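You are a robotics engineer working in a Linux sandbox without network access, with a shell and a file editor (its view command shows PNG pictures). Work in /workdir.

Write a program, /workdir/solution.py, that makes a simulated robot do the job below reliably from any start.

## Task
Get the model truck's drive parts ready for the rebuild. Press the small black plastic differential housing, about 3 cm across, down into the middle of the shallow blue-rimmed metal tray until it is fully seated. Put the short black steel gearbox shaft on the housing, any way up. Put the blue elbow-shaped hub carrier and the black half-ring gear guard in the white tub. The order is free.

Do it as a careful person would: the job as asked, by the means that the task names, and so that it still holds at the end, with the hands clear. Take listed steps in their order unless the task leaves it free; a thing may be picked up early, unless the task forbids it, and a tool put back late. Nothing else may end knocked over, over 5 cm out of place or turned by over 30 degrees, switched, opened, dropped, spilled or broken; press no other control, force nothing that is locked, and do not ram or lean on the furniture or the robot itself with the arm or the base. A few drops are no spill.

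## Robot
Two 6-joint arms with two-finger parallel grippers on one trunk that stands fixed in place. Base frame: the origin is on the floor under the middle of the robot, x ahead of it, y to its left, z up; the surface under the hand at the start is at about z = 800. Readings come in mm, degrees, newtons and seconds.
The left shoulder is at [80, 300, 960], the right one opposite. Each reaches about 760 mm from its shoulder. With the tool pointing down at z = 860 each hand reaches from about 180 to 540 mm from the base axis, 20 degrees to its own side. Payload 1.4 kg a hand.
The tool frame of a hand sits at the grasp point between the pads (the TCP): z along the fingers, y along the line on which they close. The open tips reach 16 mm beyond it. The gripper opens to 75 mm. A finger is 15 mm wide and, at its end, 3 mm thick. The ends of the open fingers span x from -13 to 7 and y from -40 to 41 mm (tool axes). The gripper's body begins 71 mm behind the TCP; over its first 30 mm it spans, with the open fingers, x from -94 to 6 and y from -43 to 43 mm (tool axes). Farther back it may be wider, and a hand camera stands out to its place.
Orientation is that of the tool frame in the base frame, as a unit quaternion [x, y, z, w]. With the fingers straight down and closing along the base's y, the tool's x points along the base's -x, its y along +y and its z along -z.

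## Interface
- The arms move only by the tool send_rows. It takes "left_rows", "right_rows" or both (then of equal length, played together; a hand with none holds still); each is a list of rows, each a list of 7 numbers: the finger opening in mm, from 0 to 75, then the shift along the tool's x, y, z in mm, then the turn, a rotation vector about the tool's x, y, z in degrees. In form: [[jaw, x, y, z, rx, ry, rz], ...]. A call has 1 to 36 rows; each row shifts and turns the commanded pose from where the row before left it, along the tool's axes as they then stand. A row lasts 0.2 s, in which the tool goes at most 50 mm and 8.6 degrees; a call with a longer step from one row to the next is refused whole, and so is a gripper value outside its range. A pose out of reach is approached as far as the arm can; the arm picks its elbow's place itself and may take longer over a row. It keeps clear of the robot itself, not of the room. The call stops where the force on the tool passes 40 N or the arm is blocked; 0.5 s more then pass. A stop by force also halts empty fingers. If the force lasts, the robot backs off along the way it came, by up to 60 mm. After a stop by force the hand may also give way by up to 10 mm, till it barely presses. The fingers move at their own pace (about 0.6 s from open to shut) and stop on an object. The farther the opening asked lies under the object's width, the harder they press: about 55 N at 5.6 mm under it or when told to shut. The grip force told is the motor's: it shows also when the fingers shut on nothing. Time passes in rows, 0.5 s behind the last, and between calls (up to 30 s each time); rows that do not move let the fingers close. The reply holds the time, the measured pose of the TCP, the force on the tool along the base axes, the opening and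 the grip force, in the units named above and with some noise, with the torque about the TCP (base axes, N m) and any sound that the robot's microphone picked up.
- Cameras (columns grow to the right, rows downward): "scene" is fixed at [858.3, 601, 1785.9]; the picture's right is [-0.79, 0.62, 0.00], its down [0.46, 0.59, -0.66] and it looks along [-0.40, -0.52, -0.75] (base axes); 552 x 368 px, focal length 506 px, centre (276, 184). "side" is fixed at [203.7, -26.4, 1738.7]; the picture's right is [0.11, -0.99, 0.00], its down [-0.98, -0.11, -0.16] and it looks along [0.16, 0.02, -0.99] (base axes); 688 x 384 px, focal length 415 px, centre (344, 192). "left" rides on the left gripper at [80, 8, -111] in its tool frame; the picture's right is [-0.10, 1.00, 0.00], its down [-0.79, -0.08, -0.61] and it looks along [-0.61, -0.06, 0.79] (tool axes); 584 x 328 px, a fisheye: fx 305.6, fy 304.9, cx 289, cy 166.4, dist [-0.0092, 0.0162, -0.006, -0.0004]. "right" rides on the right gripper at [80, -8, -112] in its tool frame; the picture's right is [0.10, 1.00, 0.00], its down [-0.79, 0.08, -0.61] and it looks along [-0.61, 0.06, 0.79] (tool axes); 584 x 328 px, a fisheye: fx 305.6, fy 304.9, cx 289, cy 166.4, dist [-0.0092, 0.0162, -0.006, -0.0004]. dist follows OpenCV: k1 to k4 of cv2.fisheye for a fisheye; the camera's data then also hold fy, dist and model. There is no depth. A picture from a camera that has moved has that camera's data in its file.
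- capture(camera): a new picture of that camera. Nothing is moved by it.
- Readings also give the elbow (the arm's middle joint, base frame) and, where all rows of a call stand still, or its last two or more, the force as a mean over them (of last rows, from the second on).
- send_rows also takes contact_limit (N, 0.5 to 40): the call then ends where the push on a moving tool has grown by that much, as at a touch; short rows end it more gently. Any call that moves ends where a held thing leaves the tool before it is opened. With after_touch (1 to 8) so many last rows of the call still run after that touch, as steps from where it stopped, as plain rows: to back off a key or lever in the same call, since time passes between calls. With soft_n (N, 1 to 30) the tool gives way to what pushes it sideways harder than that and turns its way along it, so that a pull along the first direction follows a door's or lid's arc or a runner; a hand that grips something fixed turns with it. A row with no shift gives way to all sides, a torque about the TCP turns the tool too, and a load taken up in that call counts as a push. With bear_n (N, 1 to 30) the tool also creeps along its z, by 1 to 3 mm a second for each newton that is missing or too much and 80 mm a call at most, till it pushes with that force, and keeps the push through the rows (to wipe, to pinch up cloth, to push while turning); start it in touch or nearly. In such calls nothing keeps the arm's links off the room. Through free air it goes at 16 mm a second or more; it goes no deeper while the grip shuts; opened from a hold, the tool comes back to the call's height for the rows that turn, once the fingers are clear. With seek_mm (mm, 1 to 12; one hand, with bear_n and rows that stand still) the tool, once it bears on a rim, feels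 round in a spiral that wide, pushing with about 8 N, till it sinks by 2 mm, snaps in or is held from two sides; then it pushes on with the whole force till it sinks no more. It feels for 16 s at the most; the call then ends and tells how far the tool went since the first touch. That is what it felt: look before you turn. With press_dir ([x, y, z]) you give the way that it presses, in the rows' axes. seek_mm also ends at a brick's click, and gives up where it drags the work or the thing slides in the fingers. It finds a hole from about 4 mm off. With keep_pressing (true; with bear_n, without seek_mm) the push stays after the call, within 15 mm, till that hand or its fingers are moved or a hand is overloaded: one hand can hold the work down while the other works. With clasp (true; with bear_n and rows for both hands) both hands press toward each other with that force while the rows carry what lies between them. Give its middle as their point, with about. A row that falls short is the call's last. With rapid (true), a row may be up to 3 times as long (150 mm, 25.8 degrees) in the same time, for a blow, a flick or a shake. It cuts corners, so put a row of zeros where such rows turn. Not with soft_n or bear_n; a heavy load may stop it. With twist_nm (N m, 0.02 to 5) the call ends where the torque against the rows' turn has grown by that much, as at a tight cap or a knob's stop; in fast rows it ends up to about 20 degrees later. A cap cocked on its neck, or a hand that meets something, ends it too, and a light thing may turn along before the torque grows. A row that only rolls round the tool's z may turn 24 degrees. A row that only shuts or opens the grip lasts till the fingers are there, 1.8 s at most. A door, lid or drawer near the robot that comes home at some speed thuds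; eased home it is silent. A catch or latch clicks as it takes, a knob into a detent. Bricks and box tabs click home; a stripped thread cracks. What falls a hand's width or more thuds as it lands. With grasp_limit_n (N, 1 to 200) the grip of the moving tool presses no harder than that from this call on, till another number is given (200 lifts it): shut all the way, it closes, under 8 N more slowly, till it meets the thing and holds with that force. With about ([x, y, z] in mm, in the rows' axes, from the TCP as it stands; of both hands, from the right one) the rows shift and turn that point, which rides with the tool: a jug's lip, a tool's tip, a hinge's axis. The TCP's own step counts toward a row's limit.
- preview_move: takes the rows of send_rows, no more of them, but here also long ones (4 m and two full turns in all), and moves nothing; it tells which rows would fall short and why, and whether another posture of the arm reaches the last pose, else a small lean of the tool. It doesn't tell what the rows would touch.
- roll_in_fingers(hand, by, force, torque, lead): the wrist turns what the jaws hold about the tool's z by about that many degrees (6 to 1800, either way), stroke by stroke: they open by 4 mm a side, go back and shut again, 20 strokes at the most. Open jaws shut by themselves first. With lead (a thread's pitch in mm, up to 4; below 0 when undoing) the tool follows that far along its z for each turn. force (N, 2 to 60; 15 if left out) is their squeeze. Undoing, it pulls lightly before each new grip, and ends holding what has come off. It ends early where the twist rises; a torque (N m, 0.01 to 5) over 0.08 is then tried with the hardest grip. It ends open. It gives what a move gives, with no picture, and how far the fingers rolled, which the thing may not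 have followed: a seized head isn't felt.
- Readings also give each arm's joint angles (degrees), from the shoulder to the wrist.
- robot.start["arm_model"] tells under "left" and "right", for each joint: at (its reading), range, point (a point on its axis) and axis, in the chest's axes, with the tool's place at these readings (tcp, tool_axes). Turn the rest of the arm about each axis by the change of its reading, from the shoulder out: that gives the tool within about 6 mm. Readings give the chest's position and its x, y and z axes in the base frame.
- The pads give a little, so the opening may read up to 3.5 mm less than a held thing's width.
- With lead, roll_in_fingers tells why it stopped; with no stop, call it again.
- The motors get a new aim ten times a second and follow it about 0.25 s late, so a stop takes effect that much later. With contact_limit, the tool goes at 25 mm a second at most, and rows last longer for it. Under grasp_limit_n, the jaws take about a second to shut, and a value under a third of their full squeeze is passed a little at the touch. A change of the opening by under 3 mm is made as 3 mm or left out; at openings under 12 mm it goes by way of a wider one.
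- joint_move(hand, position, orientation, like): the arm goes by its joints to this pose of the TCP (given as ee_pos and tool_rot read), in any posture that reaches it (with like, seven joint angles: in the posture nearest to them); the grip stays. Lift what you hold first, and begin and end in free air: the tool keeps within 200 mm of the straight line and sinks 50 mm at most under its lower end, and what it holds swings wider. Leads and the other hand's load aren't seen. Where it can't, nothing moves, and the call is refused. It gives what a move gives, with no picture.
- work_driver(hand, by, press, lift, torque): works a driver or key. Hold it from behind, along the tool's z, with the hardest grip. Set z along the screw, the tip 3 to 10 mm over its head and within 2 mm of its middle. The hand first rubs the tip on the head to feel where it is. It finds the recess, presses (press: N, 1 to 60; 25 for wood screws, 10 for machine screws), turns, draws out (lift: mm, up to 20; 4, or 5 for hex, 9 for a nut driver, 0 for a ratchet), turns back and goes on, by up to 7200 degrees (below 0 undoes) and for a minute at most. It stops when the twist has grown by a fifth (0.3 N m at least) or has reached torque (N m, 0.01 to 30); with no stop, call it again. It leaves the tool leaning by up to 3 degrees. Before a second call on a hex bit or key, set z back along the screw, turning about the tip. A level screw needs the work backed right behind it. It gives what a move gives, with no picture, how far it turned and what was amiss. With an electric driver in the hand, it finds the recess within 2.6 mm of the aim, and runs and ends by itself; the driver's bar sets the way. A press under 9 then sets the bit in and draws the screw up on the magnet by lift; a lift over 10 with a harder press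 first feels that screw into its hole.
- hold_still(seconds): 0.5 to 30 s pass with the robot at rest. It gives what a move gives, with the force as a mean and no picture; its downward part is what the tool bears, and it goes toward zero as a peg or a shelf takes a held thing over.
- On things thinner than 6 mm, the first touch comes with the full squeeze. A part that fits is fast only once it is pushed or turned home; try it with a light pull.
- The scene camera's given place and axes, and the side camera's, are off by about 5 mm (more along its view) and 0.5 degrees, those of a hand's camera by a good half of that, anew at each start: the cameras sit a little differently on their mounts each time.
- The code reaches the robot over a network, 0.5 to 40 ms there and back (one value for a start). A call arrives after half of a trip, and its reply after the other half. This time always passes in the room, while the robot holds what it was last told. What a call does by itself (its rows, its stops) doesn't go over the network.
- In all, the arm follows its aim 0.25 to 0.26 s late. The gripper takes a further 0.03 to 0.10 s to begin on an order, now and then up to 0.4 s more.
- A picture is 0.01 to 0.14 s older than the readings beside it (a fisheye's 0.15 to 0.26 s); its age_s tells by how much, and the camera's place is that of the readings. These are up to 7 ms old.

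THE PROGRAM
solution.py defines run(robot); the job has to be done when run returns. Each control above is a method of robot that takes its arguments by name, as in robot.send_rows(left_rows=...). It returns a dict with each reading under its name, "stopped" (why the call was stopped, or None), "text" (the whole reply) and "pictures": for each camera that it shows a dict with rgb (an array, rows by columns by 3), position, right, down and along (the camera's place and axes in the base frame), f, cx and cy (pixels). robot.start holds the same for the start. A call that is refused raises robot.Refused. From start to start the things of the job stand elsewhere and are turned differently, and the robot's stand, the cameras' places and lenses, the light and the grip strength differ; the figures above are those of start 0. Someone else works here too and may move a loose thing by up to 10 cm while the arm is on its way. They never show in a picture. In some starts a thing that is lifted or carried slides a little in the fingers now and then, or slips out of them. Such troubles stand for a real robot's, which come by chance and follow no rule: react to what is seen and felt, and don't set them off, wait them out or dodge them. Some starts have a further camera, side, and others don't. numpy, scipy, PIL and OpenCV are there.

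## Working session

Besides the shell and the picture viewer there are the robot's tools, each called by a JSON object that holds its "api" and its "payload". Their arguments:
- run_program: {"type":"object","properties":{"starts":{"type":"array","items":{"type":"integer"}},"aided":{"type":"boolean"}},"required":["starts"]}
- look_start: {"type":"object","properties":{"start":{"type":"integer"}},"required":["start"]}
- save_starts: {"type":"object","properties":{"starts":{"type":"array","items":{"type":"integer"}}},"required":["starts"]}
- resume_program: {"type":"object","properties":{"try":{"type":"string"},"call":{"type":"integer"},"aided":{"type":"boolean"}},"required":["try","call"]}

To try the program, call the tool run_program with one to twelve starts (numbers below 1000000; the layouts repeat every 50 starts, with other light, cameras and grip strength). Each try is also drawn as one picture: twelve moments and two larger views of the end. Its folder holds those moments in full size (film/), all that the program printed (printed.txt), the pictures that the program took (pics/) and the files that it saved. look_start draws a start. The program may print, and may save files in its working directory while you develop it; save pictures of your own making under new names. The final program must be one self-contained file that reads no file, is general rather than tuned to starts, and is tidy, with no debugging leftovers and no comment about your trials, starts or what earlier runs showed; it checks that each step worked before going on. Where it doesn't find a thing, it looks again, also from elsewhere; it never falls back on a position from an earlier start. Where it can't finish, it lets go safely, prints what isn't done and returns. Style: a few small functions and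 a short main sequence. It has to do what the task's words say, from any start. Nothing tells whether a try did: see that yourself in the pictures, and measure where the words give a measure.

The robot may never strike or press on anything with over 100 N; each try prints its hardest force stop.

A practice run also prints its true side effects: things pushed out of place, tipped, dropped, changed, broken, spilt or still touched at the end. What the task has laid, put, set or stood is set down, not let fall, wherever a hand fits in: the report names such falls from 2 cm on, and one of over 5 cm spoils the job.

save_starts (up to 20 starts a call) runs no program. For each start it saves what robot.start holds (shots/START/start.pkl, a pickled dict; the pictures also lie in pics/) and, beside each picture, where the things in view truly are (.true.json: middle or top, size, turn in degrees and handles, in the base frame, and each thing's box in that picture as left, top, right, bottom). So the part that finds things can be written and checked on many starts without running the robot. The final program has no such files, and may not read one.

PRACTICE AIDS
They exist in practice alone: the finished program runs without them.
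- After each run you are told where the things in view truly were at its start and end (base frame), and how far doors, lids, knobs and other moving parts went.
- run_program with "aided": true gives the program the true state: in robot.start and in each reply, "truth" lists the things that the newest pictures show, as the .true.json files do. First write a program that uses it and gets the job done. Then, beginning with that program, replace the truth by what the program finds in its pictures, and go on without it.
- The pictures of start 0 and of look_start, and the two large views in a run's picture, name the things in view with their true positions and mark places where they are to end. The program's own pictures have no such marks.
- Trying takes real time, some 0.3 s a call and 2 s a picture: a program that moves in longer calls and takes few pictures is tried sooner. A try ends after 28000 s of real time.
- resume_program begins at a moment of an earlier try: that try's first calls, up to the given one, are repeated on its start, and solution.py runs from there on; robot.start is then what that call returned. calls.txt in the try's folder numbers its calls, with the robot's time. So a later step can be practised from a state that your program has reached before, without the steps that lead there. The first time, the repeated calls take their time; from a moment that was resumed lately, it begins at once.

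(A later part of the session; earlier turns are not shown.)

```bash
cd /workdir; cat src/a_base.py src/b_arm.py
```

```text
"""Seats the differential housing in the tray, lays the shaft on it and puts the hub carrier and gear guard in the tub.

Each arm first calibrates itself from the pictures of its hand camera. Things are found by fitting their outlines.
Lengths are in mm and angles in degrees. A hand's pose is (position, axes). A thing's pose is (x, y, z of its foot, yaw);
that of a tumbled thing goes on with its roll and pitch about its middle.
"""
from collections import Counter, namedtuple

import cv2
import numpy as np
from scipy.optimize import least_squares
from scipy.spatial import cKDTree
from scipy.spatial.transform import Rotation

TABLE = 800.0
X, Y, Z = range(3)
UP = np.array([0.0, 0.0, 1.0])


class Setback(Exception):
    """A step did not go as planned and has to be planned anew."""


class DeadEnd(Setback):
    """A thing can be neither seen nor reached, so that trying again at once is of no use."""


# ---------------------------------------------------------------- shapes

def turn(axis, degrees):
    a, i, j = np.radians(degrees), (axis + 1) % 3, (axis + 2) % 3
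    R = np.zeros(np.shape(a) + (3, 3))
    R[..., axis, axis] = 1
    R[..., i, i] = R[..., j, j] = np.cos(a)
    R[..., j, i], R[..., i, j] = np.sin(a), -np.sin(a)
    return R


def apply(R, v):
    return (R @ np.asarray(v, float)[..., None])[..., 0]


def wrap(degrees):
    return (degrees + 180) % 360 - 180


def ramp(value, zero, one):
    return np.clip((value - zero) / (one - zero), 0, 1)


def grid(*axes):
    return np.stack(np.meshgrid(*axes, indexing='ij'), -1).reshape(-1, len(axes)).astype(float)


def arc(radius, x=0.0, y=0.0, angles=range(0, 360, 45)):
    return np.c_[x + radius * np.cos(np.radians(angles)), y + radius * np.sin(np.radians(angles))]


def prism(outline, low, high, taper=1.0):
    """Corners of an upright convex piece; taper scales its foot."""
    xy = np.reshape(outline, (-1, 2)).astype(float)
    return np.r_[np.c_[xy * taper, np.full(len(xy), low)], np.c_[xy, np.full(len(xy), high)]]


def rod(start, end, radius, y, z):
    return prism(arc(radius, y, z), start, end)[:, [2, 0, 1]]


def wall(line, high, thick, taper=1.0):
    return [prism(np.r_[arc(thick / 2, *a), arc(thick / 2, *b)][::2], 0, high, taper) for a, b in zip(line, line[1:])]


def placed(pieces, pose):
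    if len(pose) > 4:
        middle, R = np.vstack(pieces).mean(0), turn(Y, pose[5]) @ turn(X, pose[4])
        pieces = [(piece - middle) @ R.T + middle for piece in pieces]
        pose = pose[:4] - [0, 0, min(piece[:, Z].min() for piece in pieces), 0]
    R = turn(Z, pose[3])
    return [piece @ R.T + pose[:3] for piece in pieces]


def compose(origin, local):
    """The poses that are given relative to another pose."""
    pose = np.asarray(local, float) + 0 * origin[..., :1]
    pose[..., :3] = origin[..., :3] + apply(turn(Z, origin[..., 3]), pose[..., :3])
    pose[..., 3] += origin[..., 3]
    return pose


def relative(pose, origin):
    local = pose + 0.0 * origin[..., :1]
    local[..., :3] = apply(turn(Z, -origin[..., 3]), pose[..., :3] - origin[..., :3])
    local[..., 3] = wrap(pose[..., 3] - origin[..., 3])
    return local


TRAY_RIM = np.reshape([-29.6, -28.3, 29.1, -15.4, 35.5, -8.5, 37.2, 16.6, 31, 22.3, -30.4, 23, -36.3, 16.9, -36.1, -23.6], (-1, 2))
TUB_RIM = arc(57, angles=range(0, 360, 15))
TRAY_FLOOR, TUB_FLOOR, TUB_FLOOR_RADIUS = 2.0, 4.0, 47.0
OUTLINES = {
    'tub': [prism(TUB_RIM, 66, 67)],
    'tray': [prism(TRAY_RIM, 0, 11.8, 0.91)],
    'carrier': [prism([-19.8, 8.9, 3.9, 9.2, 5.8, 17.1, -17.8, 17], 0, 18.9), rod(-3.5, 18.4, 7.4, -8.3, 8.3),
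                prism([-15, 10.7, -15.5, -3.3, -6, -10.8, 7.4, -6.6, 1.5, 10.3], 0, 17.4), prism(arc(2.5, -6.8, -14.1), 10.4, 17.9)],
    'guard': wall(arc(19.6, 4.5, -5.7, np.linspace(-12, 209, 8)), 17, 2.6) + [
        prism([-24.3, -20.9, -20.3, 10.2, -11.4, 19.2, 1.4, 20.5, 4.3, -0.5], 0, 2.5),
        prism([3.3, 19.9, 16.3, 11.6, 21.7, -8.2, -0.3, 1.1], 0, 8.4)],
    'housing': [np.array([(-11.9, -3.4, 0), (13, -4.4, 0), (7.7, 7.8, 0), (-9.7, 1.9, 0), (10.6, 9.1, 3.5), (0, -5.6, 3.9),
                          (-10.1, -5.1, 13.4), (15.9, -6.5, 12.4), (12.4, 5.3, 12.8), (-11.2, 4.6, 10.9)]),
                prism([-14.9, -3, -7.2, -3.2, 0.2, 7.2, -14, 5.3], 0, 6.2),
                prism(arc(1.7, -10.1, -8.5), 6.9, 11.4), prism(arc(1.7, 3.1, 6.5), 0, 12.1)],
    'shaft': [rod(-13.2, -3.6, 4.7, 0, 5), rod(-15.3, 16.1, 1.3, 0, 4.4), rod(9.6, 12.1, 2.5, 0, 8.2)],
}
TUMBLES = {'housing': [(66, 0), (180, 0), (246, 0)],
           **dict.fromkeys(('carrier', 'guard'), [(0, 0), (180, 0), (90, 0), (-100, 0), (0, 90), (0, -90)])}
SHAFT_SEAT = np.array([4, -0.5, 12.5, 180])
SOLIDS = dict(OUTLINES, tub=wall(np.r_[TUB_RIM, TUB_RIM[:1]], 67, 3, 0.86),
              tray=wall(np.r_[TRAY_RIM, TRAY_RIM[:1]] * 0.96, 13, 3, 0.91))
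SCREENS = dict(OUTLINES, tub=[prism(TUB_RIM, 0, 67, 0.86)], tray=[],
               housing=OUTLINES['housing'] + placed(OUTLINES['shaft'], SHAFT_SEAT))
TRAY_MOUTH = [prism(TRAY_RIM * [0.9, 0.86] - [0, 0.3], 11.5, 12)]
RADIUS = {name: max(np.hypot(*piece[:, :2].T).max() for piece in pieces) for name, pieces in OUTLINES.items()}

# A finger's sections along the tool's z: how far back it reaches along x, and how thick it is.
FINGER = np.array([(-68, -82, 34), (-50, -72, 25), (-32, -41, 16), (-12, -24, 8), (4, -12, 4), (16, -1, 2)])
BOXES = np.array([[(-94, -45, -260), (1, 45, -61)], [(0, -16, -129), (74, 16, -113)], [(74, -24, -135), (106, 24, -102)]])
TIP, CAMERA_CHIN = np.array([2.5, 0.0, 13.0]), np.array([104.0, 0.0, -105.0])


def hand_pieces(opening):
    """Both fingers and the gripper's body, in tool axes."""
    h = opening / 2
    return [np.array([(x, side * y, z) for z, back, thick in pair for x in (back, 6) for y in (h, h + thick)])
            for pair in zip(FINGER, FINGER[1:]) for side in (1, -1)] + [grid(*BOXES[0].T)]


def distance(points, others):
    """The level distance from each point to the nearest of the others."""
    return cKDTree(others[:, :2]).query(points[..., :2])[0]


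def edge_points(pieces):
    """Points a few millimetres apart along the edges of the pieces."""
    points = [np.linspace(piece, np.roll(piece, 1, 0), 12).reshape(-1, 3) for piece in pieces]
    points = np.vstack(points)
    return points[np.unique((points / 5).round(), axis=0, return_index=True)[1]]


# ---------------------------------------------------------------- arms

SIDE = {'left': 1, 'right': -1}
LINKS, WRIST_TO_TCP = np.array([264.0, 252.3, 73.8]), np.array([44.0, 0.0, 166.5])
LOW, HIGH = np.array([-100, -20, 14, -68, -78, -112]), np.array([100, 150, 152, 98, 78, 112])
FRICTION = np.array([0.3, 0.6, 0.35, 0.3, 0.25, 0.25])
STIFFNESS = np.array([80, 80, 80, 10, 10, 10]) * 1000.0
HAND_WEIGHT_AT = np.array([-40.0, 0.0, -117.0])
FLEX, PLAY = np.array([0, 12, 3, 23, 0, 0]) * 1e-4, np.array([0, 0, 0, 0.12, 0.24, 0.14])
BACKLASH = np.array([0.14, 0, 0, 0, 0, 0])
BODY_FRONT, BODY_TOP, SHOULDER_RADIUS, SHUT = 186.0, 855.0, 85.0, 1.0


def shoulder(hand):
    return np.array([60.0, 300.0 * SIDE[hand], 960.0])


def forward(hand, q):
    """The tool's pose at these angles of the joints: swing, lift, bend, pitch, wave, roll."""
    swing, lift, bend, pitch, wave, roll = np.moveaxis(q, -1, 0)
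    slopes = np.radians(np.stack([lift, lift - bend, lift - bend - pitch], -1))
    wrist = np.stack([20 + np.cos(slopes) @ LINKS, 0 * swing, np.sin(slopes) @ LINKS], -1)
    R = turn(Z, swing) @ turn(Y, bend + pitch - lift) @ turn(Z, wave) @ turn(Y, 90) @ turn(Z, roll)
    return shoulder(hand) + apply(turn(Z, swing), wrist) + R @ WRIST_TO_TCP, R


def inverse(hand, p, R, least_bend=0):
    """The joint angles for a pose; out of reach, the arm points at it with its least bend."""
    w = p - R @ WRIST_TO_TCP - shoulder(hand)
    swing = np.arctan2(w[..., 1], w[..., 0])
    L = turn(Z, -np.degrees(swing)) @ R
    dip, (a, b, c) = np.arctan2(L[..., 2, 2], L[..., 0, 2]), LINKS
    r, z = np.hypot(w[..., 0], w[..., 1]) - 20 - c * np.cos(dip), w[..., 2] - c * np.sin(dip)
    bend = np.arccos(np.clip((r * r + z * z - a * a - b * b) / (2 * a * b), -1, np.cos(np.radians(least_bend))))
    lift = np.arctan2(z, r) + np.arctan2(b * np.sin(bend), a + b * np.cos(bend))
    unrolled = L[..., 0, :] * np.sin(dip)[..., None] - L[..., 2, :] * np.cos(dip)[..., None]
    roll = np.arctan2(-unrolled[..., 1], unrolled[..., 0])
    return np.degrees(np.stack([swing, lift, bend, lift - bend - dip, np.arcsin(L[..., 1, 2]), roll], -1))


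def levers(hand, q, point):
    """How far a point of the tool rises for a radian of each joint."""
    p, R = forward(hand, q[..., None, :] + np.eye(7, 6, -1) * 0.01)
    height = (p + R @ point)[..., 2]
    return (height[..., 1:] - height[..., :1]) / np.radians(0.01)


def sag(hand, q):
    """What the hand's weight adds to the joints' readings by flex and play."""
    lever = levers(hand, q, HAND_WEIGHT_AT)
    return -lever * FLEX - np.tanh(lever / 8) * PLAY


def pointing(stance):
    """The tool's pose for a stance: the fingertips' x, y and z, the heading, and the fingers' tilt towards it."""
    R = turn(Z, stance[..., 3]) @ turn(Y, 180 - stance[..., 4])
    return stance[..., :3] - R @ TIP, R


class Arm:
    """One arm: its calibrated kinematics, and moves that allow for the friction of its soft joints."""

    def __init__(self, robot, hand):
        self.robot, self.hand, self.jaw, self.load, self.q = robot, hand, 75.0, None, np.zeros(6)
        self.read(robot.start)
        self.reset_aim()
        (p, R), picture = forward(hand, self.motors), robot.start['pictures'][hand]
        self.home, self.warmth = self.motors, wood_warmth(picture)
        self.mount = R.T @ (picture['position'] - p), R.T @ np.transpose([picture[key] for key in ('right', 'down', 'along')])
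        self.correct(np.zeros(15))

    def correct(self, errors):
        """Takes on the errors of the joints' zeros, of the hand's place at home, and of the camera's turn and place."""
        self.errors, self.offset = errors, errors[:6]
        self.shift = errors[6:9] + forward(self.hand, self.home)[0] - self.bent(self.home)[0]
        self.lens = self.mount[0] + errors[12:]
        self.lens_axes = Rotation.from_rotvec(errors[9:12], degrees=True).as_matrix() @ self.mount[1]

    def read(self, reply):
        self.motors = inverse(self.hand, np.array(reply[self.hand + '_ee_pos']),
                              Rotation.from_quat(reply[self.hand + '_tool_rot']).as_matrix())
        self.q = np.clip(self.q, self.motors - BACKLASH, self.motors + BACKLASH)
        self.opening = reply[self.hand + '_opening']

    def reset_aim(self):
        self.aim, self.bias, self.shaken = self.motors, np.zeros(6), False

    def recover(self):
        """After a stop, lifts a low hand into free air, where its aim can be known again."""
        if self.shaken:
            self.go(self.raised(self.stance(), np.clip(TABLE + 90 - self.stance()[2], 0, 50)), step=10, still=3)
            self.reset_aim()

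    def bent(self, q):
        return forward(self.hand, q + self.offset + sag(self.hand, q + self.offset))

    def pose(self):
        p, R = self.bent(self.q)
        return p + self.shift, R

    def camera(self, q):
        p, R = self.bent(q)
        return p + self.shift + R @ self.lens, R @ self.lens_axes

    def stance(self):
        p, R = self.pose()
        heading = np.degrees(np.arctan2(-R[0, 1], R[1, 1]))
        forwards, _, up = turn(Z, -heading) @ R[:, 2]
        return np.r_[p + R @ TIP, heading, np.degrees(np.arctan2(forwards, -up))]

    def joints(self, stance):
        p, R = pointing(stance)
        q = inverse(self.hand, p - self.shift, R, LOW[2] - 2)
        return q - sag(self.hand, q) - self.offset

    def margin(self, stance, opening=75):
        """About how many degrees are left to a joint's limit, or till a finger or the camera meets the robot's body."""
        p, R = pointing(stance)
        q = inverse(self.hand, p - self.shift, R) - self.offset
        p, R = forward(self.hand, q)
        half = opening / 2 + 2
        corners = [(x, side * y, z) for x, y, z in ((4, half, 14), (-41, half, -32), (105, 20, -100)) for side in (1, -1)]
        x, y, z = np.moveaxis(p[..., None] + R @ np.transpose(corners), -2, 0)
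        room = np.minimum(np.maximum(x - BODY_FRONT, z - BODY_TOP), np.hypot(x - 60, np.abs(y) - 300) - SHOULDER_RADIUS)
        return np.minimum(np.minimum(q - LOW, HIGH - q).min(-1), room.min(-1) / 2)

    def raised(self, stance, height):
        """A stance above another; a stretched arm draws it in towards the shoulder, so as to stretch no further."""
        q = inverse(self.hand, *pointing(stance - [*self.shift, 0, 0]))
        lift, bend, inward = q[..., 1:2], q[..., 2:3], shoulder(self.hand)[:2] - stance[..., :2]
        pull = ramp(bend, 65, 35) * height * (np.sin(np.radians(lift - bend / 2)) + height / 1000)
        above = stance + [0.0, 0, height, 0, 0]
        above[..., :2] += pull * inward / np.linalg.norm(inward, axis=-1, keepdims=True)
        return above

    def route(self, corners):
        """Stances along straight lines from here through the corners, turning the way that the wrist allows."""
        corners = np.vstack([self.stance(), corners])
        x, y = (corners[:, :2] - shoulder(self.hand)[:2]).T
        bearing = np.degrees(np.arctan2(y, x))
        corners[:, 3] = bearing + wrap(corners[:, 3] - bearing)
        return np.vstack([np.linspace(a, b, int(np.abs((b - a) / [24, 24, 24, 4.5, 4.5]).max()) + 2)[1:]
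                          for a, b in zip(corners, corners[1:])])

    def steps(self, path, step):
        """Joint angles along a path, in steps that a row allows."""
        steps = []
        for start, end in zip(path, path[1:]):
            p, R = forward(self.hand, np.linspace(start, end, 5))
            angle = np.degrees(Rotation.from_matrix(R[:-1].transpose(0, 2, 1) @ R[1:]).magnitude().max())
            count = np.ceil(4 * max(np.linalg.norm(np.diff(p, axis=0), axis=1).max() / step, angle / 7, 0.01))
            steps += list(np.linspace(start, end, int(count) + 1)[1:])
        return steps

    def send(self, aims, still=0, **options):
        p, R = forward(self.hand, np.array([self.aim, *self.steps([self.aim, *aims], 45)]))
        back = R[:-1].transpose(0, 2, 1)
        rows = np.c_[np.full(len(back), self.jaw), apply(back, np.diff(p, axis=0)),
                     Rotation.from_matrix(back @ R[1:]).as_rotvec(degrees=True)].tolist()
        rows += [[self.jaw, 0, 0, 0, 0, 0, 0]] * still
        for i in range(0, len(rows), 36):
            reply = self.robot.send_rows(**{self.hand + '_rows': rows[i:i + 36]}, **options)
            stop = reply['stopped'] or 'out of reach' in reply['text'] and 'out of reach'
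            if stop:
                break
        self.read(reply)
        self.aim = aims[-1]
        if stop:
            self.reset_aim()
            self.shaken = True
        if self.load and self.opening < SHUT:
            self.load, stop = None, f'the {self.load.name} has slipped out'
        if stop:
            raise Setback(f'{self.hand} arm: {stop}')

    def go(self, corners, step=40, still=0):
        """Passes through stances, aiming ahead of each joint by its friction and by the bias that it has shown."""
        targets = np.clip(self.joints(self.route(corners)), LOW - 3, HIGH + 3)
        last, way, aims = self.q, np.zeros(6), [self.aim]
        for q in self.steps([self.q, *targets], step):
            going = np.abs(q - last) > 0.06
            self.q = np.where(going & (np.sign(q - last) != way), last, self.q)
            way, last = np.where(going, np.sign(q - last), way), np.where(going, q, last)
            aims.append(np.where(going, q + way * FRICTION + self.bias, aims[-1]))
        self.send(aims[1:], still)
        self.bias = np.clip(self.bias + 0.5 * (last - self.q) * np.abs(way), -2, 2)

    def land(self, stance, aside, above):
        """Comes down slowly on a stance, and tries again if the fingertips end too far aside or above."""
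        for tries_left in (4, 3, 2, 1, 0):
            self.go(stance, step=1, still=1)
            x, y, z = (self.stance() - stance)[:3]
            TRACE('land', x, y, z)
            if np.hypot(x, y) > aside and tries_left:
                self.go(self.raised(stance, 9), step=1.5)
            elif z < above:
                break

    def lean(self, force):
        """Pushes straight down with the fingertips, as near to the force as the joints' springs allow. Gives the aims on the way."""
        give = -np.degrees(levers(self.hand, self.q + self.offset, TIP) * force / STIFFNESS)
        aims = self.aim + np.linspace(0, 1, 4 + int(force / 2))[:, None] * give
        p = forward(self.hand, aims)[0]
        allowed = ((np.linalg.norm(p - p[0], axis=1) < 75) & (np.abs(aims - self.aim).max(1) < 14)
                   & (aims > LOW - 3).all(1) & (aims < HIGH + 3).all(1))
        aims = aims[:max(np.cumprod(allowed).sum(), 1)]
        self.send(aims, still=3)
        return aims

    def steady(self):
        """A nearly straight arm jumps up or down at each new order, so it rests its fingertips lightly on what is under them."""
        if self.q[2] < 50:
            self.lean(1.3 * ramp(self.q[2], 55, 25))

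    def press(self, force):
        self.go(self.stance() - [0, 0, 4, 0, 0], step=1)
        aims = self.lean(force)
        TRACE('pressed', self, force * (len(aims) - 1) / (3 + int(force / 2)))
        self.send(aims[::-1])

    def grip(self, jaw, **options):
        self.jaw = float(jaw)
        self.send([self.aim], still=2, **options)

    def look(self):
        return View(self, self.robot.capture(camera=self.hand)['pictures'][self.hand])
```

```bash
cd /workdir; cat src/c_see.py
```

```text
# ---------------------------------------------------------------- pictures

def blur(image, sigma):
    return cv2.GaussianBlur(image, (0, 0), sigma)


def wood_warmth(picture):
    """The ratio of red to blue that a camera gives the table, which fills most of its first picture."""
    red, _, blue = blur(picture['rgb'].astype(np.float32) + 1, 1.5).reshape(-1, 3).T
    warmth = (red / blue)[red > np.percentile(red, 40)]
    counts, edges = np.histogram(np.log(warmth), 24, (0.15, 1.1))
    return np.median(warmth[np.abs(np.log(warmth) - edges[counts.argmax()] - 0.02) < 0.1])


class View:
    """A hand camera's picture, with the camera's place and maps of what is not bare wood."""

    def __init__(self, arm, picture):
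        self.picture, self.hand, self.q = picture, arm.hand, arm.q
        (self.at, self.axes), (p, R) = arm.camera(self.q), arm.pose()
        self.free = 1 - self.paint([piece @ R.T + p for piece in hand_pieces(arm.opening)], 3)
        self.held = {arm.load.name: compose(arm.stance()[:4], arm.load.pose)} if arm.load else {}
        self.maps = self.colour_maps(arm.warmth)

    def lens_curve(self, angle):
        return np.polyval([*self.picture['dist'][::-1], 1], np.minimum(angle ** 2, 1.5))

    def pixels(self, points):
        c, v = self.picture, (points - self.at) @ self.axes
        r = np.hypot(v[..., 0], v[..., 1]) + 1e-9
        angle = np.arctan2(r, v[..., 2])
        uv = v[..., :2] * (angle * self.lens_curve(angle) / r)[..., None]
        return (uv * [c['f'], c['fy']] + [c['cx'], c['cy']]).astype(np.float32)

    def rays(self, pixels):
        """Directions in the camera's own axes."""
        c = self.picture
        uv = (pixels - [c['cx'], c['cy']]) / [c['f'], c['fy']]
        r = np.hypot(*uv.T) + 1e-9
        angle = r / self.lens_curve(r / self.lens_curve(r))
        return np.c_[uv * (np.sin(angle) / r)[:, None], np.cos(angle)]

    def paint(self, pieces, border=0):
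        mask = np.zeros(self.picture['rgb'].shape[:2], np.float32)
        for piece in pieces:
            if ((piece - self.at) @ self.axes[:, 2]).max() > 0:
                outline = self.pixels((piece[:, None] + piece).reshape(-1, 3) / 2)
                cv2.fillConvexPoly(mask, cv2.convexHull(outline.round().astype(np.int32)), 1)
        return cv2.dilate(mask, np.ones((2 * border + 1,) * 2))

    def colour_maps(self, usual):
        rgb = self.picture['rgb'].astype(np.float32) + 1
        red, blue, soft = rgb[..., 0], rgb[..., 2], blur(rgb, 1.5)
        warmth, grey = soft[..., 0] / soft[..., 2], usual / 1.45
        wood = np.median(soft[(np.abs(warmth / usual - 1) < 0.1) & (soft[..., 0] > 60)], axis=0)
        bare = (np.abs(warmth * wood[2] / wood[0] - 1) < 0.18) & (soft[..., 0] > 0.45 * wood[0])
        bare = cv2.erode(bare.astype(np.float32), np.ones((5, 5)))[..., None]
        ground = (blur(rgb * bare, 6) + 0.01 * wood) / (blur(bare, 6)[..., None] + 0.01)
        tint = 3 * red - 2 * blue * ground[..., 0] / ground[..., 2]
        unlike_wood = ramp(tint / blur(red, 0.8), 0.7, 0.15)
        blueness = ramp((blue * grey - 1.3 * red) / wood[0], 0.05, 0.25)
        return {'cover': np.maximum(ramp(red / ground[..., 0], 0.78, 0.3), unlike_wood), 'blue': blueness, 'light': rgb.max(2),
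                'white': unlike_wood * (1 - blueness) * ramp(blue / wood[2], 0.6, 1.0),
                'black': unlike_wood * (1 - blueness) * ramp(red / ground[..., 0], 0.65, 0.45)}

    def evidence(self, name, things):
        """Where the picture could show this thing, how far the other things let each pixel count, and where it has the thing's colour."""
        others = {other: pose for other, pose in {**things, **self.held}.items() if other != name}
        seen = self.maps['white' if name == 'tub' else 'cover'].copy()
        free = self.free * (1 - self.paint([piece for other in others for piece in placed(SCREENS[other], others[other])], 2))
        if name == 'tub':
            free *= 1 - self.maps['black']
        if 'tray' in others:
            inside = self.paint(placed(TRAY_MOUTH, others['tray'])) > 0
            if (inside * free).sum() > 50:
                light = self.maps['light'] / np.median(self.maps['light'][inside * free > 0])
                unlike_floor = np.maximum(ramp(light, 0.7, 0.45), ramp(light, 1.3, 1.6)) * (1 - self.maps['blue']) * inside
                seen[inside] = cv2.morphologyEx(unlike_floor, cv2.MORPH_CLOSE, np.ones((5, 5)))[inside]
            free *= np.maximum(inside * (name != 'shaft'), 1 - self.paint(placed(OUTLINES['tray'], others['tray']), 2))
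        return np.dstack([seen, free, self.maps[COLOURS.get(name, ['cover'])[0]]])

    def sample(self, image, points):
        return cv2.remap(image, self.pixels(points), None, cv2.INTER_LINEAR)


class Patch:
    """An undistorted cut-out of a view's evidence around a point."""

    def __init__(self, view, evidence, centre, radius):
        distance = np.linalg.norm(centre - view.at)
        along = (centre - view.at) / distance
        right = np.cross(view.axes[:, 1], along)
        right /= np.linalg.norm(right)
        self.at, self.axes = view.at, np.c_[right, np.cross(along, right), along]
        self.f = min(view.picture['f'], 45 * distance / radius)
        self.half = int(radius * self.f / distance)
        v, u = np.mgrid[-self.half:self.half + 1, -self.half:self.half + 1] / self.f
        self.points = view.at + np.dstack([u, v, np.ones_like(u)]) @ self.axes.T
        self.seen, self.free, self.colour = np.moveaxis(view.sample(evidence, self.points), -1, 0)

    def draw(self, pieces):
        size = 2 * self.half + 1
        image = np.zeros((4 * size, 4 * size), np.uint8)
        for piece in pieces:
            v = (piece - self.at) @ self.axes
            uv = (v[:, :2] / np.maximum(v[:, 2:], 10) * self.f + self.half) * 4 + 1.5
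            cv2.fillConvexPoly(image, cv2.convexHull((uv * 16).astype(np.int32)), 255, shift=4)
        return blur(cv2.resize(image, (size, size), interpolation=cv2.INTER_AREA).astype(np.float32) / 255, 0.9)

    def compare(self, name, pose):
        """How badly the thing's outline and colour match at this pose, and how much of the outline is in sight."""
        drawn = self.draw(placed(OUTLINES[name], pose))
        near = cv2.dilate(drawn, np.ones((self.half // 4 | 1,) * 2))
        error = (drawn - self.seen) ** 2 * self.free
        areas = [((part * self.free).sum() + 1, part) for part in (drawn, near - drawn)]
        outline = sum((error * part).sum() / area for area, part in areas)
        colour = (drawn * self.free * self.colour).sum() / areas[0][0]
        in_sight = min(area / (part.sum() + 3) for area, part in areas)
        return outline + 0.3 * (ramp(colour, COLOURS[name][1], 0) + ramp(in_sight, 0.45, 0.25)), in_sight


def patches(shown, name, pose, count, least=0.45):
    """Cut-outs from the nearest views that have the thing in sight; shown pairs views with their evidence."""
    centre, chosen = np.vstack(placed(OUTLINES[name], pose)).mean(0), []
    for view, evidence in sorted(shown, key=lambda pair: np.linalg.norm(pair[0].at - centre)):
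        patch = Patch(view, evidence, centre, RADIUS[name] * 1.2 + 8)
        if patch.compare(name, pose)[1] > least:
            chosen.append(patch)
        if len(chosen) == count:
            break
    return chosen


def mismatch(cutouts, name, pose):
    return np.mean([patch.compare(name, pose)[0] for patch in cutouts]) + 0.1 / len(cutouts) if cutouts else 1.0


def fit(cutouts, name, start, spread=(10, 10, 0.01, 30)):
    """The pose at which the thing's outline matches the cut-outs best; spread tells how freely it may leave the start."""
    def misfit(change):
        pieces = placed(OUTLINES[name], start + change)
        return np.concatenate([((p.draw(pieces) - p.seen) * p.free).ravel() for p in cutouts] + [change / spread])
    change, spread = np.zeros(len(start)), [*spread, *[0.01 if name == 'housing' else 4] * 2][:len(start)]
    nudges = np.diag([0.4, 0.4, 0.4, 1.5, 1.5, 1.5][:len(start)])
    for _ in range(12):
        J = np.array([(misfit(change + d) - misfit(change - d)) / (2 * d.sum()) for d in nudges])
        step = np.linalg.solve(J @ J.T, -J @ misfit(change))
        change += 1.3 * step
        if np.abs(step).max() < 0.1:
            break
    return start + change


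def best_turn(cutouts, name, spot, tumble=()):
    """The thing's best mismatch and pose on a spot, whichever way it is turned."""
    middle, score = np.r_[BLOB_MIDDLE.get(name, (0, 0)), 0, 0], lambda pose: mismatch(cutouts, name, pose)
    for sectors in (1,) if name == 'tub' else (1, 6):
        turned = compose(spot + grid([0], [0], [0], range(0, 360, 360 if name == 'tub' else 20)), [*-middle, *tumble])
        pose = min((fit(cutouts, name, min(sector, key=score)) for sector in np.split(turned, sectors)), key=score)
        spot = compose(pose, middle)
    return score(pose) * (1.2 if tumble else 1), pose


def mosaic(shown, points):
    """The evidence of all views at these points, nearer views counting more."""
    total, weights = np.zeros((3, *points.shape[:-1]), np.float32), 1e-3
    for view, evidence in shown:
        values = np.moveaxis(view.sample(evidence, points), -1, 0)
        weight = values[1] * (300 / np.linalg.norm(points - view.at, axis=-1)) ** 4
        total, weights = total + weight * values, weights + weight
    return total / weights


def search(views, name, things, tumbles):
    """Looks all over the work area for a thing, upright or tumbled in one of these ways. Gives its pose, or None."""
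    shown = [(view, view.evidence(name, things)) for view in views]
    height = np.vstack(OUTLINES[name])[:, 2].mean()
    points = grid(np.arange(140, 790, 3), np.arange(-360, 360, 3), [TABLE + height]).reshape(-1, 240, 3)
    (seen, _, colour), size = mosaic(shown, points), RADIUS[name] / 9
    blobs = (blur(seen, size) - 1.3 * blur(seen, 2.5 * size)) * np.sqrt(blur(colour, 2.5 * size))
    peaks = (blobs == cv2.dilate(blobs, np.ones((9, 9)))) & (blobs > 0.003) & (np.abs(points[..., 1]) < 340)
    score, pose = MATCH[name], None
    for spot in [np.array([x, y, TABLE, 0]) for x, y, _ in points[peaks][np.argsort(-blobs[peaks])[:8]]]:
        if score > 0.15:
            cutouts = patches(shown, name, spot, 4)
            matches = [best_turn(cutouts, name, spot)]
            matches += [best_turn(cutouts, name, spot, tumble) for tumble in tumbles if matches[0][0] < 0.6]
            score, pose = min((score, pose), *matches, key=lambda pair: pair[0])
    TRACE('search', name, score, pose)
    return pose if pose is None else fit(patches(shown, name, pose, 6), name, pose)


def refit(views, name, start, things):
    """The pose near the start that the views give a thing, and how badly the last of them matches; None if it is out of sight.

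    One hand's views also give the height at which that hand will find the thing.
    """
    cutouts = [patches([(view, view.evidence(name, things))], name, start, 1, 0.25) for view in views]
    one_hand = len({view.hand for view in views}) == 1
    pose = fit(sum(cutouts, []), name, start, (5, 5, 0.4 if one_hand and name != 'tub' else 0.01, 15))
    TRACE('refit', name, start, pose, mismatch(cutouts[-1], name, pose), len(views))
    return pose, mismatch(cutouts[-1], name, pose) if cutouts[-1] else None


def changes(before, after, things):
    """Where the tray looks different in a view than in an earlier one from about the same place."""
    then, now = (refit([view], 'tray', things['tray'], things)[0] for view in (before, after))
    rgb = after.picture['rgb'].astype(np.float32)
    ways = after.rays(grid(*map(range, rgb.shape[:2]))[:, ::-1]).reshape(rgb.shape) @ after.axes.T
    at_rim = after.at + ways * (now[Z] + 12 - after.at[Z]) / np.minimum(ways[..., Z:], -0.01)
    local = (at_rim - now[:3]) @ turn(Z, now[3])
    earlier = before.sample(before.picture['rgb'].astype(np.float32), placed([local], then)[0])
    change, near = np.log((blur(rgb, 1.3) + 15) / (blur(earlier, 1.3) + 15)), (np.abs(local[..., :2]) < [50, 40]).all(-1)
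    return ramp(np.abs(change - np.median(change[near], 0)).max(-1), 0.18, 0.4) * near


def shaft_in_tray(views, changed, things):
    """The pose of the shaft that explains the changes in the views: on the housing, or else beside it; or None."""
    seat = compose(things['housing'], SHAFT_SEAT)
    masks = [view.paint(placed(OUTLINES['shaft'], seat), 3) for view in views]
    on_seat = np.mean([(change * (2 * mask - 1)).sum() / mask.sum() for change, mask in zip(changed, masks)])
    poses = compose(things['tray'], grid(range(-26, 27, 2), range(-14, 15, 2), [TRAY_FLOOR], range(0, 180, 15), [0], [0]))
    axes = compose(poses[:, None], grid(range(-14, 15, 2), [0], [5], [0]))[..., :3]
    beside = np.mean([view.sample(blur(change, 2), axes).mean(1) for view, change in zip(views, changed)], 0)
    beside *= distance(axes, edge_points(placed(OUTLINES['housing'], things['housing']))).min(1) > 3
    TRACE('shaft', on_seat, beside.max(), poses[beside.argmax()])
    if on_seat > 0.06:
        return seat
    return poses[beside.argmax()] if beside.max() > 0.35 else None


BLOB_MIDDLE = {'shaft': (-7, 0), 'guard': (-4, 6), 'carrier': (-4, 0)}
COLOURS = {'tub': ('white', 0.5), 'tray': ('blue', 0.1), 'carrier': ('blue', 0.3), 'guard': ('black', 0.22),
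           'housing': ('black', 0.15), 'shaft': ('black', 0.06)}
MATCH = {'tub': 0.3, 'tray': 0.25, 'carrier': 0.3, 'guard': 0.35, 'housing': 0.3, 'shaft': 0.3}


# ---------------------------------------------------------------- calibration

# Likely errors of an arm: its joints' zeros, its place, its camera's turn and place; and those of a single reading.
PRIOR = np.repeat([0.3, 4, 2, 0.3, 2.5], 3)
JITTER = np.array([0.07, 0.03, 0.03, 0.05, 0.1, 0.05])
OPEN_TIPS = np.array([[4.6, 39.4, 13.3], [4.6, -39.4, 13.3]])


def feature_pairs(views):
    """Features seen in two views: the numbers of both views, and the rays from both."""
    sift, features, pairs = cv2.SIFT_create(contrastThreshold=0.02), [], []
    for view in views:
        grey = (255 * (cv2.cvtColor(view.picture['rgb'], cv2.COLOR_RGB2GRAY) / 255) ** 0.7).astype(np.uint8)
        keys, marks = sift.detectAndCompute(grey, cv2.erode(view.free.astype(np.uint8), np.ones((15, 15))))
        features.append((view.rays(np.array([key.pt for key in keys]) - 0.25), np.sqrt(marks / marks.sum(1, keepdims=True))))
    for a, (rays_a, marks_a) in enumerate(features):
        for b, (rays_b, marks_b) in enumerate(features[:a]):
            likeness = marks_a @ marks_b.T
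            best, (second, first) = likeness.argmax(1), np.partition(likeness, -2, 1)[:, -2:].T
            good = (1 - first < 0.56 * (1 - second)) & (likeness.argmax(0)[best] == np.arange(len(best)))
            pairs.append(np.c_[np.tile([a, b], (good.sum(), 1)), rays_a[good], rays_b[best[good]]])
    return np.vstack(pairs)


def fingertip_rays(arm, views):
    """The directions in which an arm's camera sees its open fingertips: they stay covered in all its pictures."""
    covered = np.percentile([view.maps['cover'] for view in views], 20, axis=0) > 0.5
    pixels = np.argwhere(cv2.morphologyEx(covered.astype(np.uint8), cv2.MORPH_OPEN, np.ones((3, 3))))[:, ::-1]
    view = views[0]
    tips = [np.average(pixels, 0, (np.hypot(*(pixels - near).T) < 25) * np.exp((near[1] - pixels[:, 1]) / 3))
            for near in view.pixels(view.at + (OPEN_TIPS - arm.lens) @ arm.lens_axes @ view.axes.T)]
    return view.rays(np.array(tips))


def crossing(pairs, at, axes):
    """The angle by which the two rays of each pair miss each other, and the point where they come closest."""
    a, b = pairs[:, :2].astype(int).T
    u, v, base = apply(axes[a], pairs[:, 2:5]), apply(axes[b], pairs[:, 5:]), at[b] - at[a]
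    m, n, normal = np.cross(base, u), np.cross(base, v), np.cross(u, v)
    miss = np.degrees((m * v).sum(1) / np.sqrt((m * m + n * n).sum(1)))
    return miss, at[a] + u * ((n * normal).sum(1) / ((normal * normal).sum(1) + 1e-9))[:, None]


def sightings(views, things):
    """The things as single views show them: the numbers of the view and of the thing, and the ray to its foot."""
    rows = []
    for k, (name, pose) in enumerate(things.items()):
        for i, view in enumerate(views):
            cutouts = patches([(view, view.evidence(name, things))], name, pose, 1, 0.75)
            ray = (fit(cutouts, name, pose, (10, 10, 0.01, 0.01))[:3] - view.at) @ view.axes
            if np.linalg.norm(ray) < 450 and mismatch(cutouts, name, [*view.at + view.axes @ ray, pose[3]]) < 0.35:
                rows.append([i, k, *ray / np.linalg.norm(ray)])
    return np.reshape(rows, (-1, 5))


def scatter(sights, at, axes):
    """How far each ray to a thing's foot passes from the point on the table where all rays to that foot meet."""
    i, k = sights[:, :2].astype(int).T
    ways = apply(axes[i], sights[:, 2:])
    lengths = (TABLE - at[i, 2]) / ways[:, 2]
    weights = (k[:, None] == k) * (ways[:, 2] / lengths) ** 2
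    feet = weights @ (at[i] + ways * lengths[:, None]) / weights.sum(1, keepdims=True)
    return np.cross(ways, feet - at[i]).ravel()


def calibrate(arms, views, pairs, things):
    """Finds the arms' errors that make the views agree with each other; roughly at first, finely once things are known."""
    readings, sights, shared = np.array([view.q for view in views]), sightings(views, things), len(arms) * len(PRIOR)
    owned = [np.array([view.hand == arm.hand for view in views]) for arm in arms]
    tips = np.vstack([fingertip_rays(arm, [view for view in views if view.hand == arm.hand]) for arm in arms])

    def cameras(unknowns):
        q = readings + np.resize(unknowns[shared:], readings.shape) * JITTER
        at, axes = np.zeros((len(views), 3)), np.zeros((len(views), 3, 3))
        for arm, own, errors in zip(arms, owned, unknowns[:shared].reshape(len(arms), -1)):
            arm.correct(errors * PRIOR)
            at[own], axes[own] = arm.camera(q[own])
        return at, axes

    def cost(unknowns, scale):
        at, axes = cameras(unknowns)
        ways = np.vstack([(OPEN_TIPS - arm.lens) @ arm.lens_axes for arm in arms])
        at_tips = np.cross(tips, ways / np.linalg.norm(ways, axis=1, keepdims=True)).ravel()
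        miss = np.r_[crossing(pairs, at, axes)[0] / scale, scatter(sights, at, axes) / (4 * scale), np.tile(at_tips / 0.002, 8)]
        return np.r_[np.sign(miss) * np.sqrt(2 * np.log1p(miss ** 2 / 2)), unknowns]

    unknowns = np.concatenate([arm.errors / PRIOR for arm in arms])
    for scale in (0.25,) if things else (2, 0.7, 0.25):
        unknowns = least_squares(cost, unknowns, args=(scale,), method='lm', ftol=1e-4).x
    pairs = pairs[np.abs(crossing(pairs, *cameras(unknowns))[0]) < 0.5]
    unknowns = least_squares(cost, np.r_[unknowns, np.zeros(readings.size)], args=(0.08,), method='lm', ftol=1e-3).x
    at, axes = cameras(unknowns)
    for i, view in enumerate(views):
        view.at, view.axes = at[i], axes[i]
    miss, points = crossing(pairs, at, axes)
    TRACE('calibrate', unknowns[:shared].reshape(2, -1) * PRIOR, len(sights))
    return points[np.abs(miss) < 0.15]
```

```bash
cd /workdir; cat src/d_plan.py; cat dev/faults.py
```

```text
# ---------------------------------------------------------------- planning

def grasps(*rows):
    """Rows of the fingertips' x, y, z and heading in the thing's frame and its width there, each also turned round."""
    return np.array([(x, y, z, heading + flip, width) for x, y, z, heading, width in rows for flip in (0, 180)], float)


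GRASPS = {'carrier': grasps((-3, 1, 8, 0, 31), (-7, 13, 8, 90, 24)),
          'guard': grasps(*[(*arc(19.6, 4.5, -5.7, [angle])[0], 13, angle + 90, 4) for angle in range(20, 200, 40)]),
          'housing': np.array([(4, 1.5, 4.5, 0, 14.3), (0, 1.5, 4.5, 180, 14.3)]),
          'shaft': grasps((-8, 0, 5, 0, 8.8))}
BASES = {'carrier': 'tub', 'guard': 'tub', 'housing': 'tray', 'shaft': 'housing'}
TILTS = np.array([0, 10, 20, 27, 34, 40, 45, 49])
ROLLING_TILTS = np.r_[-26, -18, -10, TILTS]
PLAY_TO_TAKE, PLAY_TO_LEAVE, HOVER = 16, 8, 70
Load = namedtuple('Load', 'name pose tilt width')


def grasps_for(name, tumble):
    """A thing's usual grasps, or if it has tumbled, grasps across its middle; the housing's ends let it be rolled."""
    if not len(tumble):
        return GRASPS[name]
    if name == 'shaft':
        return grasps(*[(2, aside, 4, 0, 0) for aside in (-4, 0, 4)])
    points, rows = np.vstack(placed(OUTLINES[name], np.r_[0, 0, 0, 0, tumble])), []
    for heading in [90] if name == 'housing' else range(0, 180, 15):
        low, high = np.percentile(points @ turn(Z, heading), [0, 100], axis=0)
        rows.append((*turn(Z, heading) @ (low + high) / 2 - 2 * UP, heading, high[Y] - low[Y]))
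    return grasps(*sorted(rows, key=lambda row: row[4])[:5])


def clearance(stances, opening, points):
    """How far the hand stays from the points, and its camera from the table, at each stance."""
    gaps = []
    for chunk in np.array_split(stances, len(stances) // 200 + 1):
        p, R = pointing(chunk)
        v = np.moveaxis((points - p[:, None]) @ R, -1, 0)
        back, thick = (np.interp(v[Z], FINGER[:, 0], column) for column in FINGER.T[1:])
        beyond = [[np.maximum(0.7 * (back - v[X]), v[X] - 6), 0.9 * (np.abs(v[Y]) - opening / 2 - thick), np.abs(v[Z] + 26) - 42]]
        beyond += [[np.maximum(low[i] - v[i], v[i] - high[i]) for i in range(3)] for low, high in BOXES]
        beyond = np.array(beyond, np.float32)
        gap = np.linalg.norm(np.maximum(beyond, 0), axis=1) + np.minimum(beyond.max(1), 0)
        gaps.append(np.minimum(gap.min((0, 2), initial=50), (p + R @ CAMERA_CHIN)[:, Z] - TABLE))
    return np.concatenate(gaps)


def stances_for(poses, grasp, tilts):
    tips = compose(np.atleast_2d(poses), grasp[:4])
    return np.c_[np.repeat(tips, np.size(tilts), 0), np.tile(tilts, len(tips))]


def effort(scene, arm, name, poses, holds, tilts, play):
    """What it costs the arm to hold the thing at each pose, by each grasp, at each tilt; infinite where it can't."""
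    points, costs = scene.obstacles(name), []
    points = points[distance(points, poses) < 60 + 2 * (points[:, 2] - TABLE)]
    for grasp in holds:
        stances = stances_for(poses, grasp, tilts)
        margin = np.minimum(arm.margin(stances, grasp[4] + play), arm.margin(arm.raised(stances, HOVER)) + 3)
        gap = np.full(len(stances), -np.inf)
        gap[margin > 0] = clearance(stances[margin > 0], grasp[4] + play, points)
        cost = 11 * np.exp(-np.maximum(margin, 0) / 7) + 12 * np.exp(-np.maximum(gap, -5) / 4) + (stances[:, 4] / 35) ** 2
        costs.append(np.where(gap > -5, cost, np.inf).reshape(len(poses), -1))
    return np.stack(costs, 1)


def effort_to_take(scene, arm, name, holds, tilts):
    failures = [[4 * scene.failures[arm.hand, *grasp]] for grasp in holds]
    return effort(scene, arm, name, scene.things[name][None], holds, tilts, PLAY_TO_TAKE) + failures


def is_hemmed_in(scene, name):
    return all(effort_to_take(scene, arm, name, GRASPS[name], TILTS).min() > 20 for arm in scene.arms)


def tub_places(scene, name):
    """Poses in the tub, best on its floor and beside what is already there, and a cost for each."""
    outline = edge_points(placed(OUTLINES[name], np.r_[0, 0, 0, 0, scene.tumble(name)])) * [1, 1, 0]
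    poses = grid(range(-30, 31, 6), range(-30, 31, 6), [TUB_FLOOR], range(0, 360, 20))
    feet = poses[:, None, :3] + outline @ turn(Z, poses[:, 3]).transpose(0, 2, 1)
    inside = np.hypot(feet[..., 0], feet[..., 1]).max(1) < TUB_FLOOR_RADIUS - 2
    poses, feet = poses[inside], feet[inside]
    costs = 2 * ramp(np.hypot(*feet.mean(1)[:, :2].T), 25, 0)
    for other, pose in scene.stowed.items():
        on_top = distance(feet, edge_points(placed(OUTLINES[other], pose))).min(1) < 2
        poses[on_top, 2] += 6
        costs = 3.0 * on_top
    drops = ((2, 0), (8, 1), (15, 3), (28, 15), (40, 30))
    return np.vstack([poses + [0, 0, drop, 0] for drop, _ in drops]), np.concatenate([costs + cost for _, cost in drops])


def end_places(scene, name):
    """Poses in which the thing may end, relative to its base, and a cost for each."""
    if name == 'housing':
        return grid([0], [0], [TRAY_FLOOR], range(0, 360, 10)), 0
    return (SHAFT_SEAT[None], 0) if name == 'shaft' else tub_places(scene, name)


def free_places(scene, name):
    """Poses on bare table, well away from other things, from which the thing can be taken anew."""
    spots = grid(range(280, 480, 20), range(-160, 161, 20), [TABLE], [0])
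    room = distance(spots, scene.obstacles(name))
    spots = spots[np.argsort(np.hypot(spots[:, 0] - 380, spots[:, 1]) / 8 - np.minimum(room, 70))[:4]]
    return (spots[:, None] + grid([0], [0], [0], range(0, 360, 15))).reshape(-1, 4)


def cheapest(options, name):
    cost, *choice = min(options, key=lambda option: option[0])
    TRACE('plan', name, cost, *choice)
    if np.isinf(cost):
        raise DeadEnd(f'the {name} cannot be brought to the {BASES[name]}')
    return choice


def plan(scene, name, aside_only=False):
    """The arm, grasp and tilt for the thing's next move, and its base and place: where it ends, or on the table on the way."""
    base, spots, options = BASES[name], free_places(scene, name), []
    ends, penalty = end_places(scene, name)

    def reach(arm, holds, tilts):
        aside = effort(scene, arm, name, spots, holds, tilts, PLAY_TO_TAKE)
        if aside_only:
            return aside + np.inf, aside
        home = effort(scene, arm, name, compose(scene.things[base], ends), holds, tilts, PLAY_TO_LEAVE)
        return home + np.reshape(penalty, (-1, 1, 1)), aside

    usual = grasps_for(name, scene.tumble(name))
    tables = {arm: reach(arm, usual, TILTS) for arm in scene.arms}
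    onward = np.min([(aside + (0 if aside_only else home.min(0))).min((1, 2)) for home, aside in tables.values()], 0)
    for arm in [arm for arm in scene.arms if arm.load] or scene.arms:
        if arm.load:
            holds, tilts, taking = np.r_[relative(np.zeros(4), arm.load.pose), arm.load.width][None], [arm.load.tilt], 0
            home, aside = reach(arm, holds, tilts)
        else:
            holds, tilts, taking, (home, aside) = usual, TILTS, effort_to_take(scene, arm, name, usual, TILTS), tables[arm]
        for target, places, costs in ((base, ends, home), (None, spots, aside + onward[:, None, None] + 3)):
            i, j, k = np.unravel_index((costs + taking).argmin(), costs.shape)
            options.append(((costs + taking).min(), arm, holds[j], tilts[k], target, places[i]))
    return cheapest(options, name)


def plan_rescue(scene, name):
    """The arm, grasp and tilt to take a tumbled thing with, and the tilt that sets it down as nearly upright as can be."""
    holds, spots, options = grasps_for(name, scene.tumble(name)), free_places(scene, name), []
    heading, tipping = np.radians(holds[:, 3, None, None]), ROLLING_TILTS - ROLLING_TILTS[:, None]
    off_upright = np.hypot(wrap(scene.tumble(name)[0] + np.sin(heading) * tipping), np.cos(heading) * tipping)
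    for arm in scene.arms:
        taking = effort_to_take(scene, arm, name, holds, ROLLING_TILTS)[0]
        leaving = effort(scene, arm, name, spots, holds, ROLLING_TILTS, PLAY_TO_LEAVE).min(0)
        costs = taking[:, :, None] + leaving[:, None] + 0.3 * off_upright
        j, k, m = np.unravel_index(costs.argmin(), costs.shape)
        options.append((costs.min(), arm, holds[j], ROLLING_TILTS[k], ROLLING_TILTS[m]))
    return cheapest(options, name)


def vantage(arm, spot):
    """The stance from which the arm's camera looks down on a spot most steeply."""
    x, y = spot[:2] - shoulder(arm.hand)[:2]
    above = np.r_[spot[:2], TABLE + 105, np.degrees(np.arctan2(y, x))]
    stances = np.array([[*compose(above, [-back, 0, 0, 0]), tilt]
                        for tilt, back in ((0, 13), (10, 32), (18, 50), (25, 70), (30, 90), (30, 120), (30, 150), (30, 200))])
    return stances[np.argmax(np.minimum(arm.margin(stances), 10))]
"""fault injection for practice"""
import os, re, numpy as np, wrap, core
def number(): return int(re.search(r'start(\d+)',os.getcwd())[1])
def only(names):
    def main(robot):
        scene=core.Scene(robot); core.insist(scene,core.survey)
        for name in 3*names: core.work_on(scene,name)
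        core.insist(scene,core.withdraw)
        for name in names: print(f'The {name} is', 'in its place.' if core.is_done(scene, name) else 'NOT in its place.')
    return main
def slack(arm):
    """lets the load slip the way the gripper does"""
    w=arm.opening; arm.load=None; arm.jaw=w+3.2; arm.send([arm.aim],still=1); arm.jaw=0.; arm.send([arm.aim],still=1)
def shaft_off(robot):
    """the first laying of the shaft goes wrong"""
    n=number(); place=core.place
    off=[(0,6.5,5,0),(0,-6.5,5,0),(3,7,5,15),(-3,-7,5,-15)][n%4]; state=[0]
    def bad(scene,arm,base,pose):
        if base=='housing' and not state[0]: state[0]=1; pose=pose+off; print('FAULT',off)
        place(scene,arm,base,pose)
    core.place=bad
    try: wrap.run(robot,only(('housing','shaft')))
    finally: core.place=place
def tumbling(names):
    """each thing is dropped till it has tumbled"""
    def run(robot):
        pick=core.pick; count=core.Counter(); rng=np.random.default_rng(number())
        def bad(scene,name,arm,grasp,tilt):
            r=arm.robot
            if r.T[name][4]>12 and count[name]<9: count[name]=9; print('TUMBLED',name,r.T[name][4])
            pick(scene,name,arm,grasp,tilt)
            if count[name]<3:
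                count[name]+=1; s=arm.stance(); s[2]=800+grasp[2]+rng.choice([35,50,70])
                s[4]=s[4]+30 if s[4]<25 else s[4]-30*(arm.margin(s-[0,0,0,0,30])>3)
                arm.go(s,step=10,still=1); slack(arm); raise core.Setback('FAULT dropped '+name)
        core.pick=bad
        try: wrap.run(robot,only(names))
        finally: core.pick=pick
    return run
tumble_housing=tumbling(('housing',)); tumble_tub=tumbling(('guard','carrier'))
```

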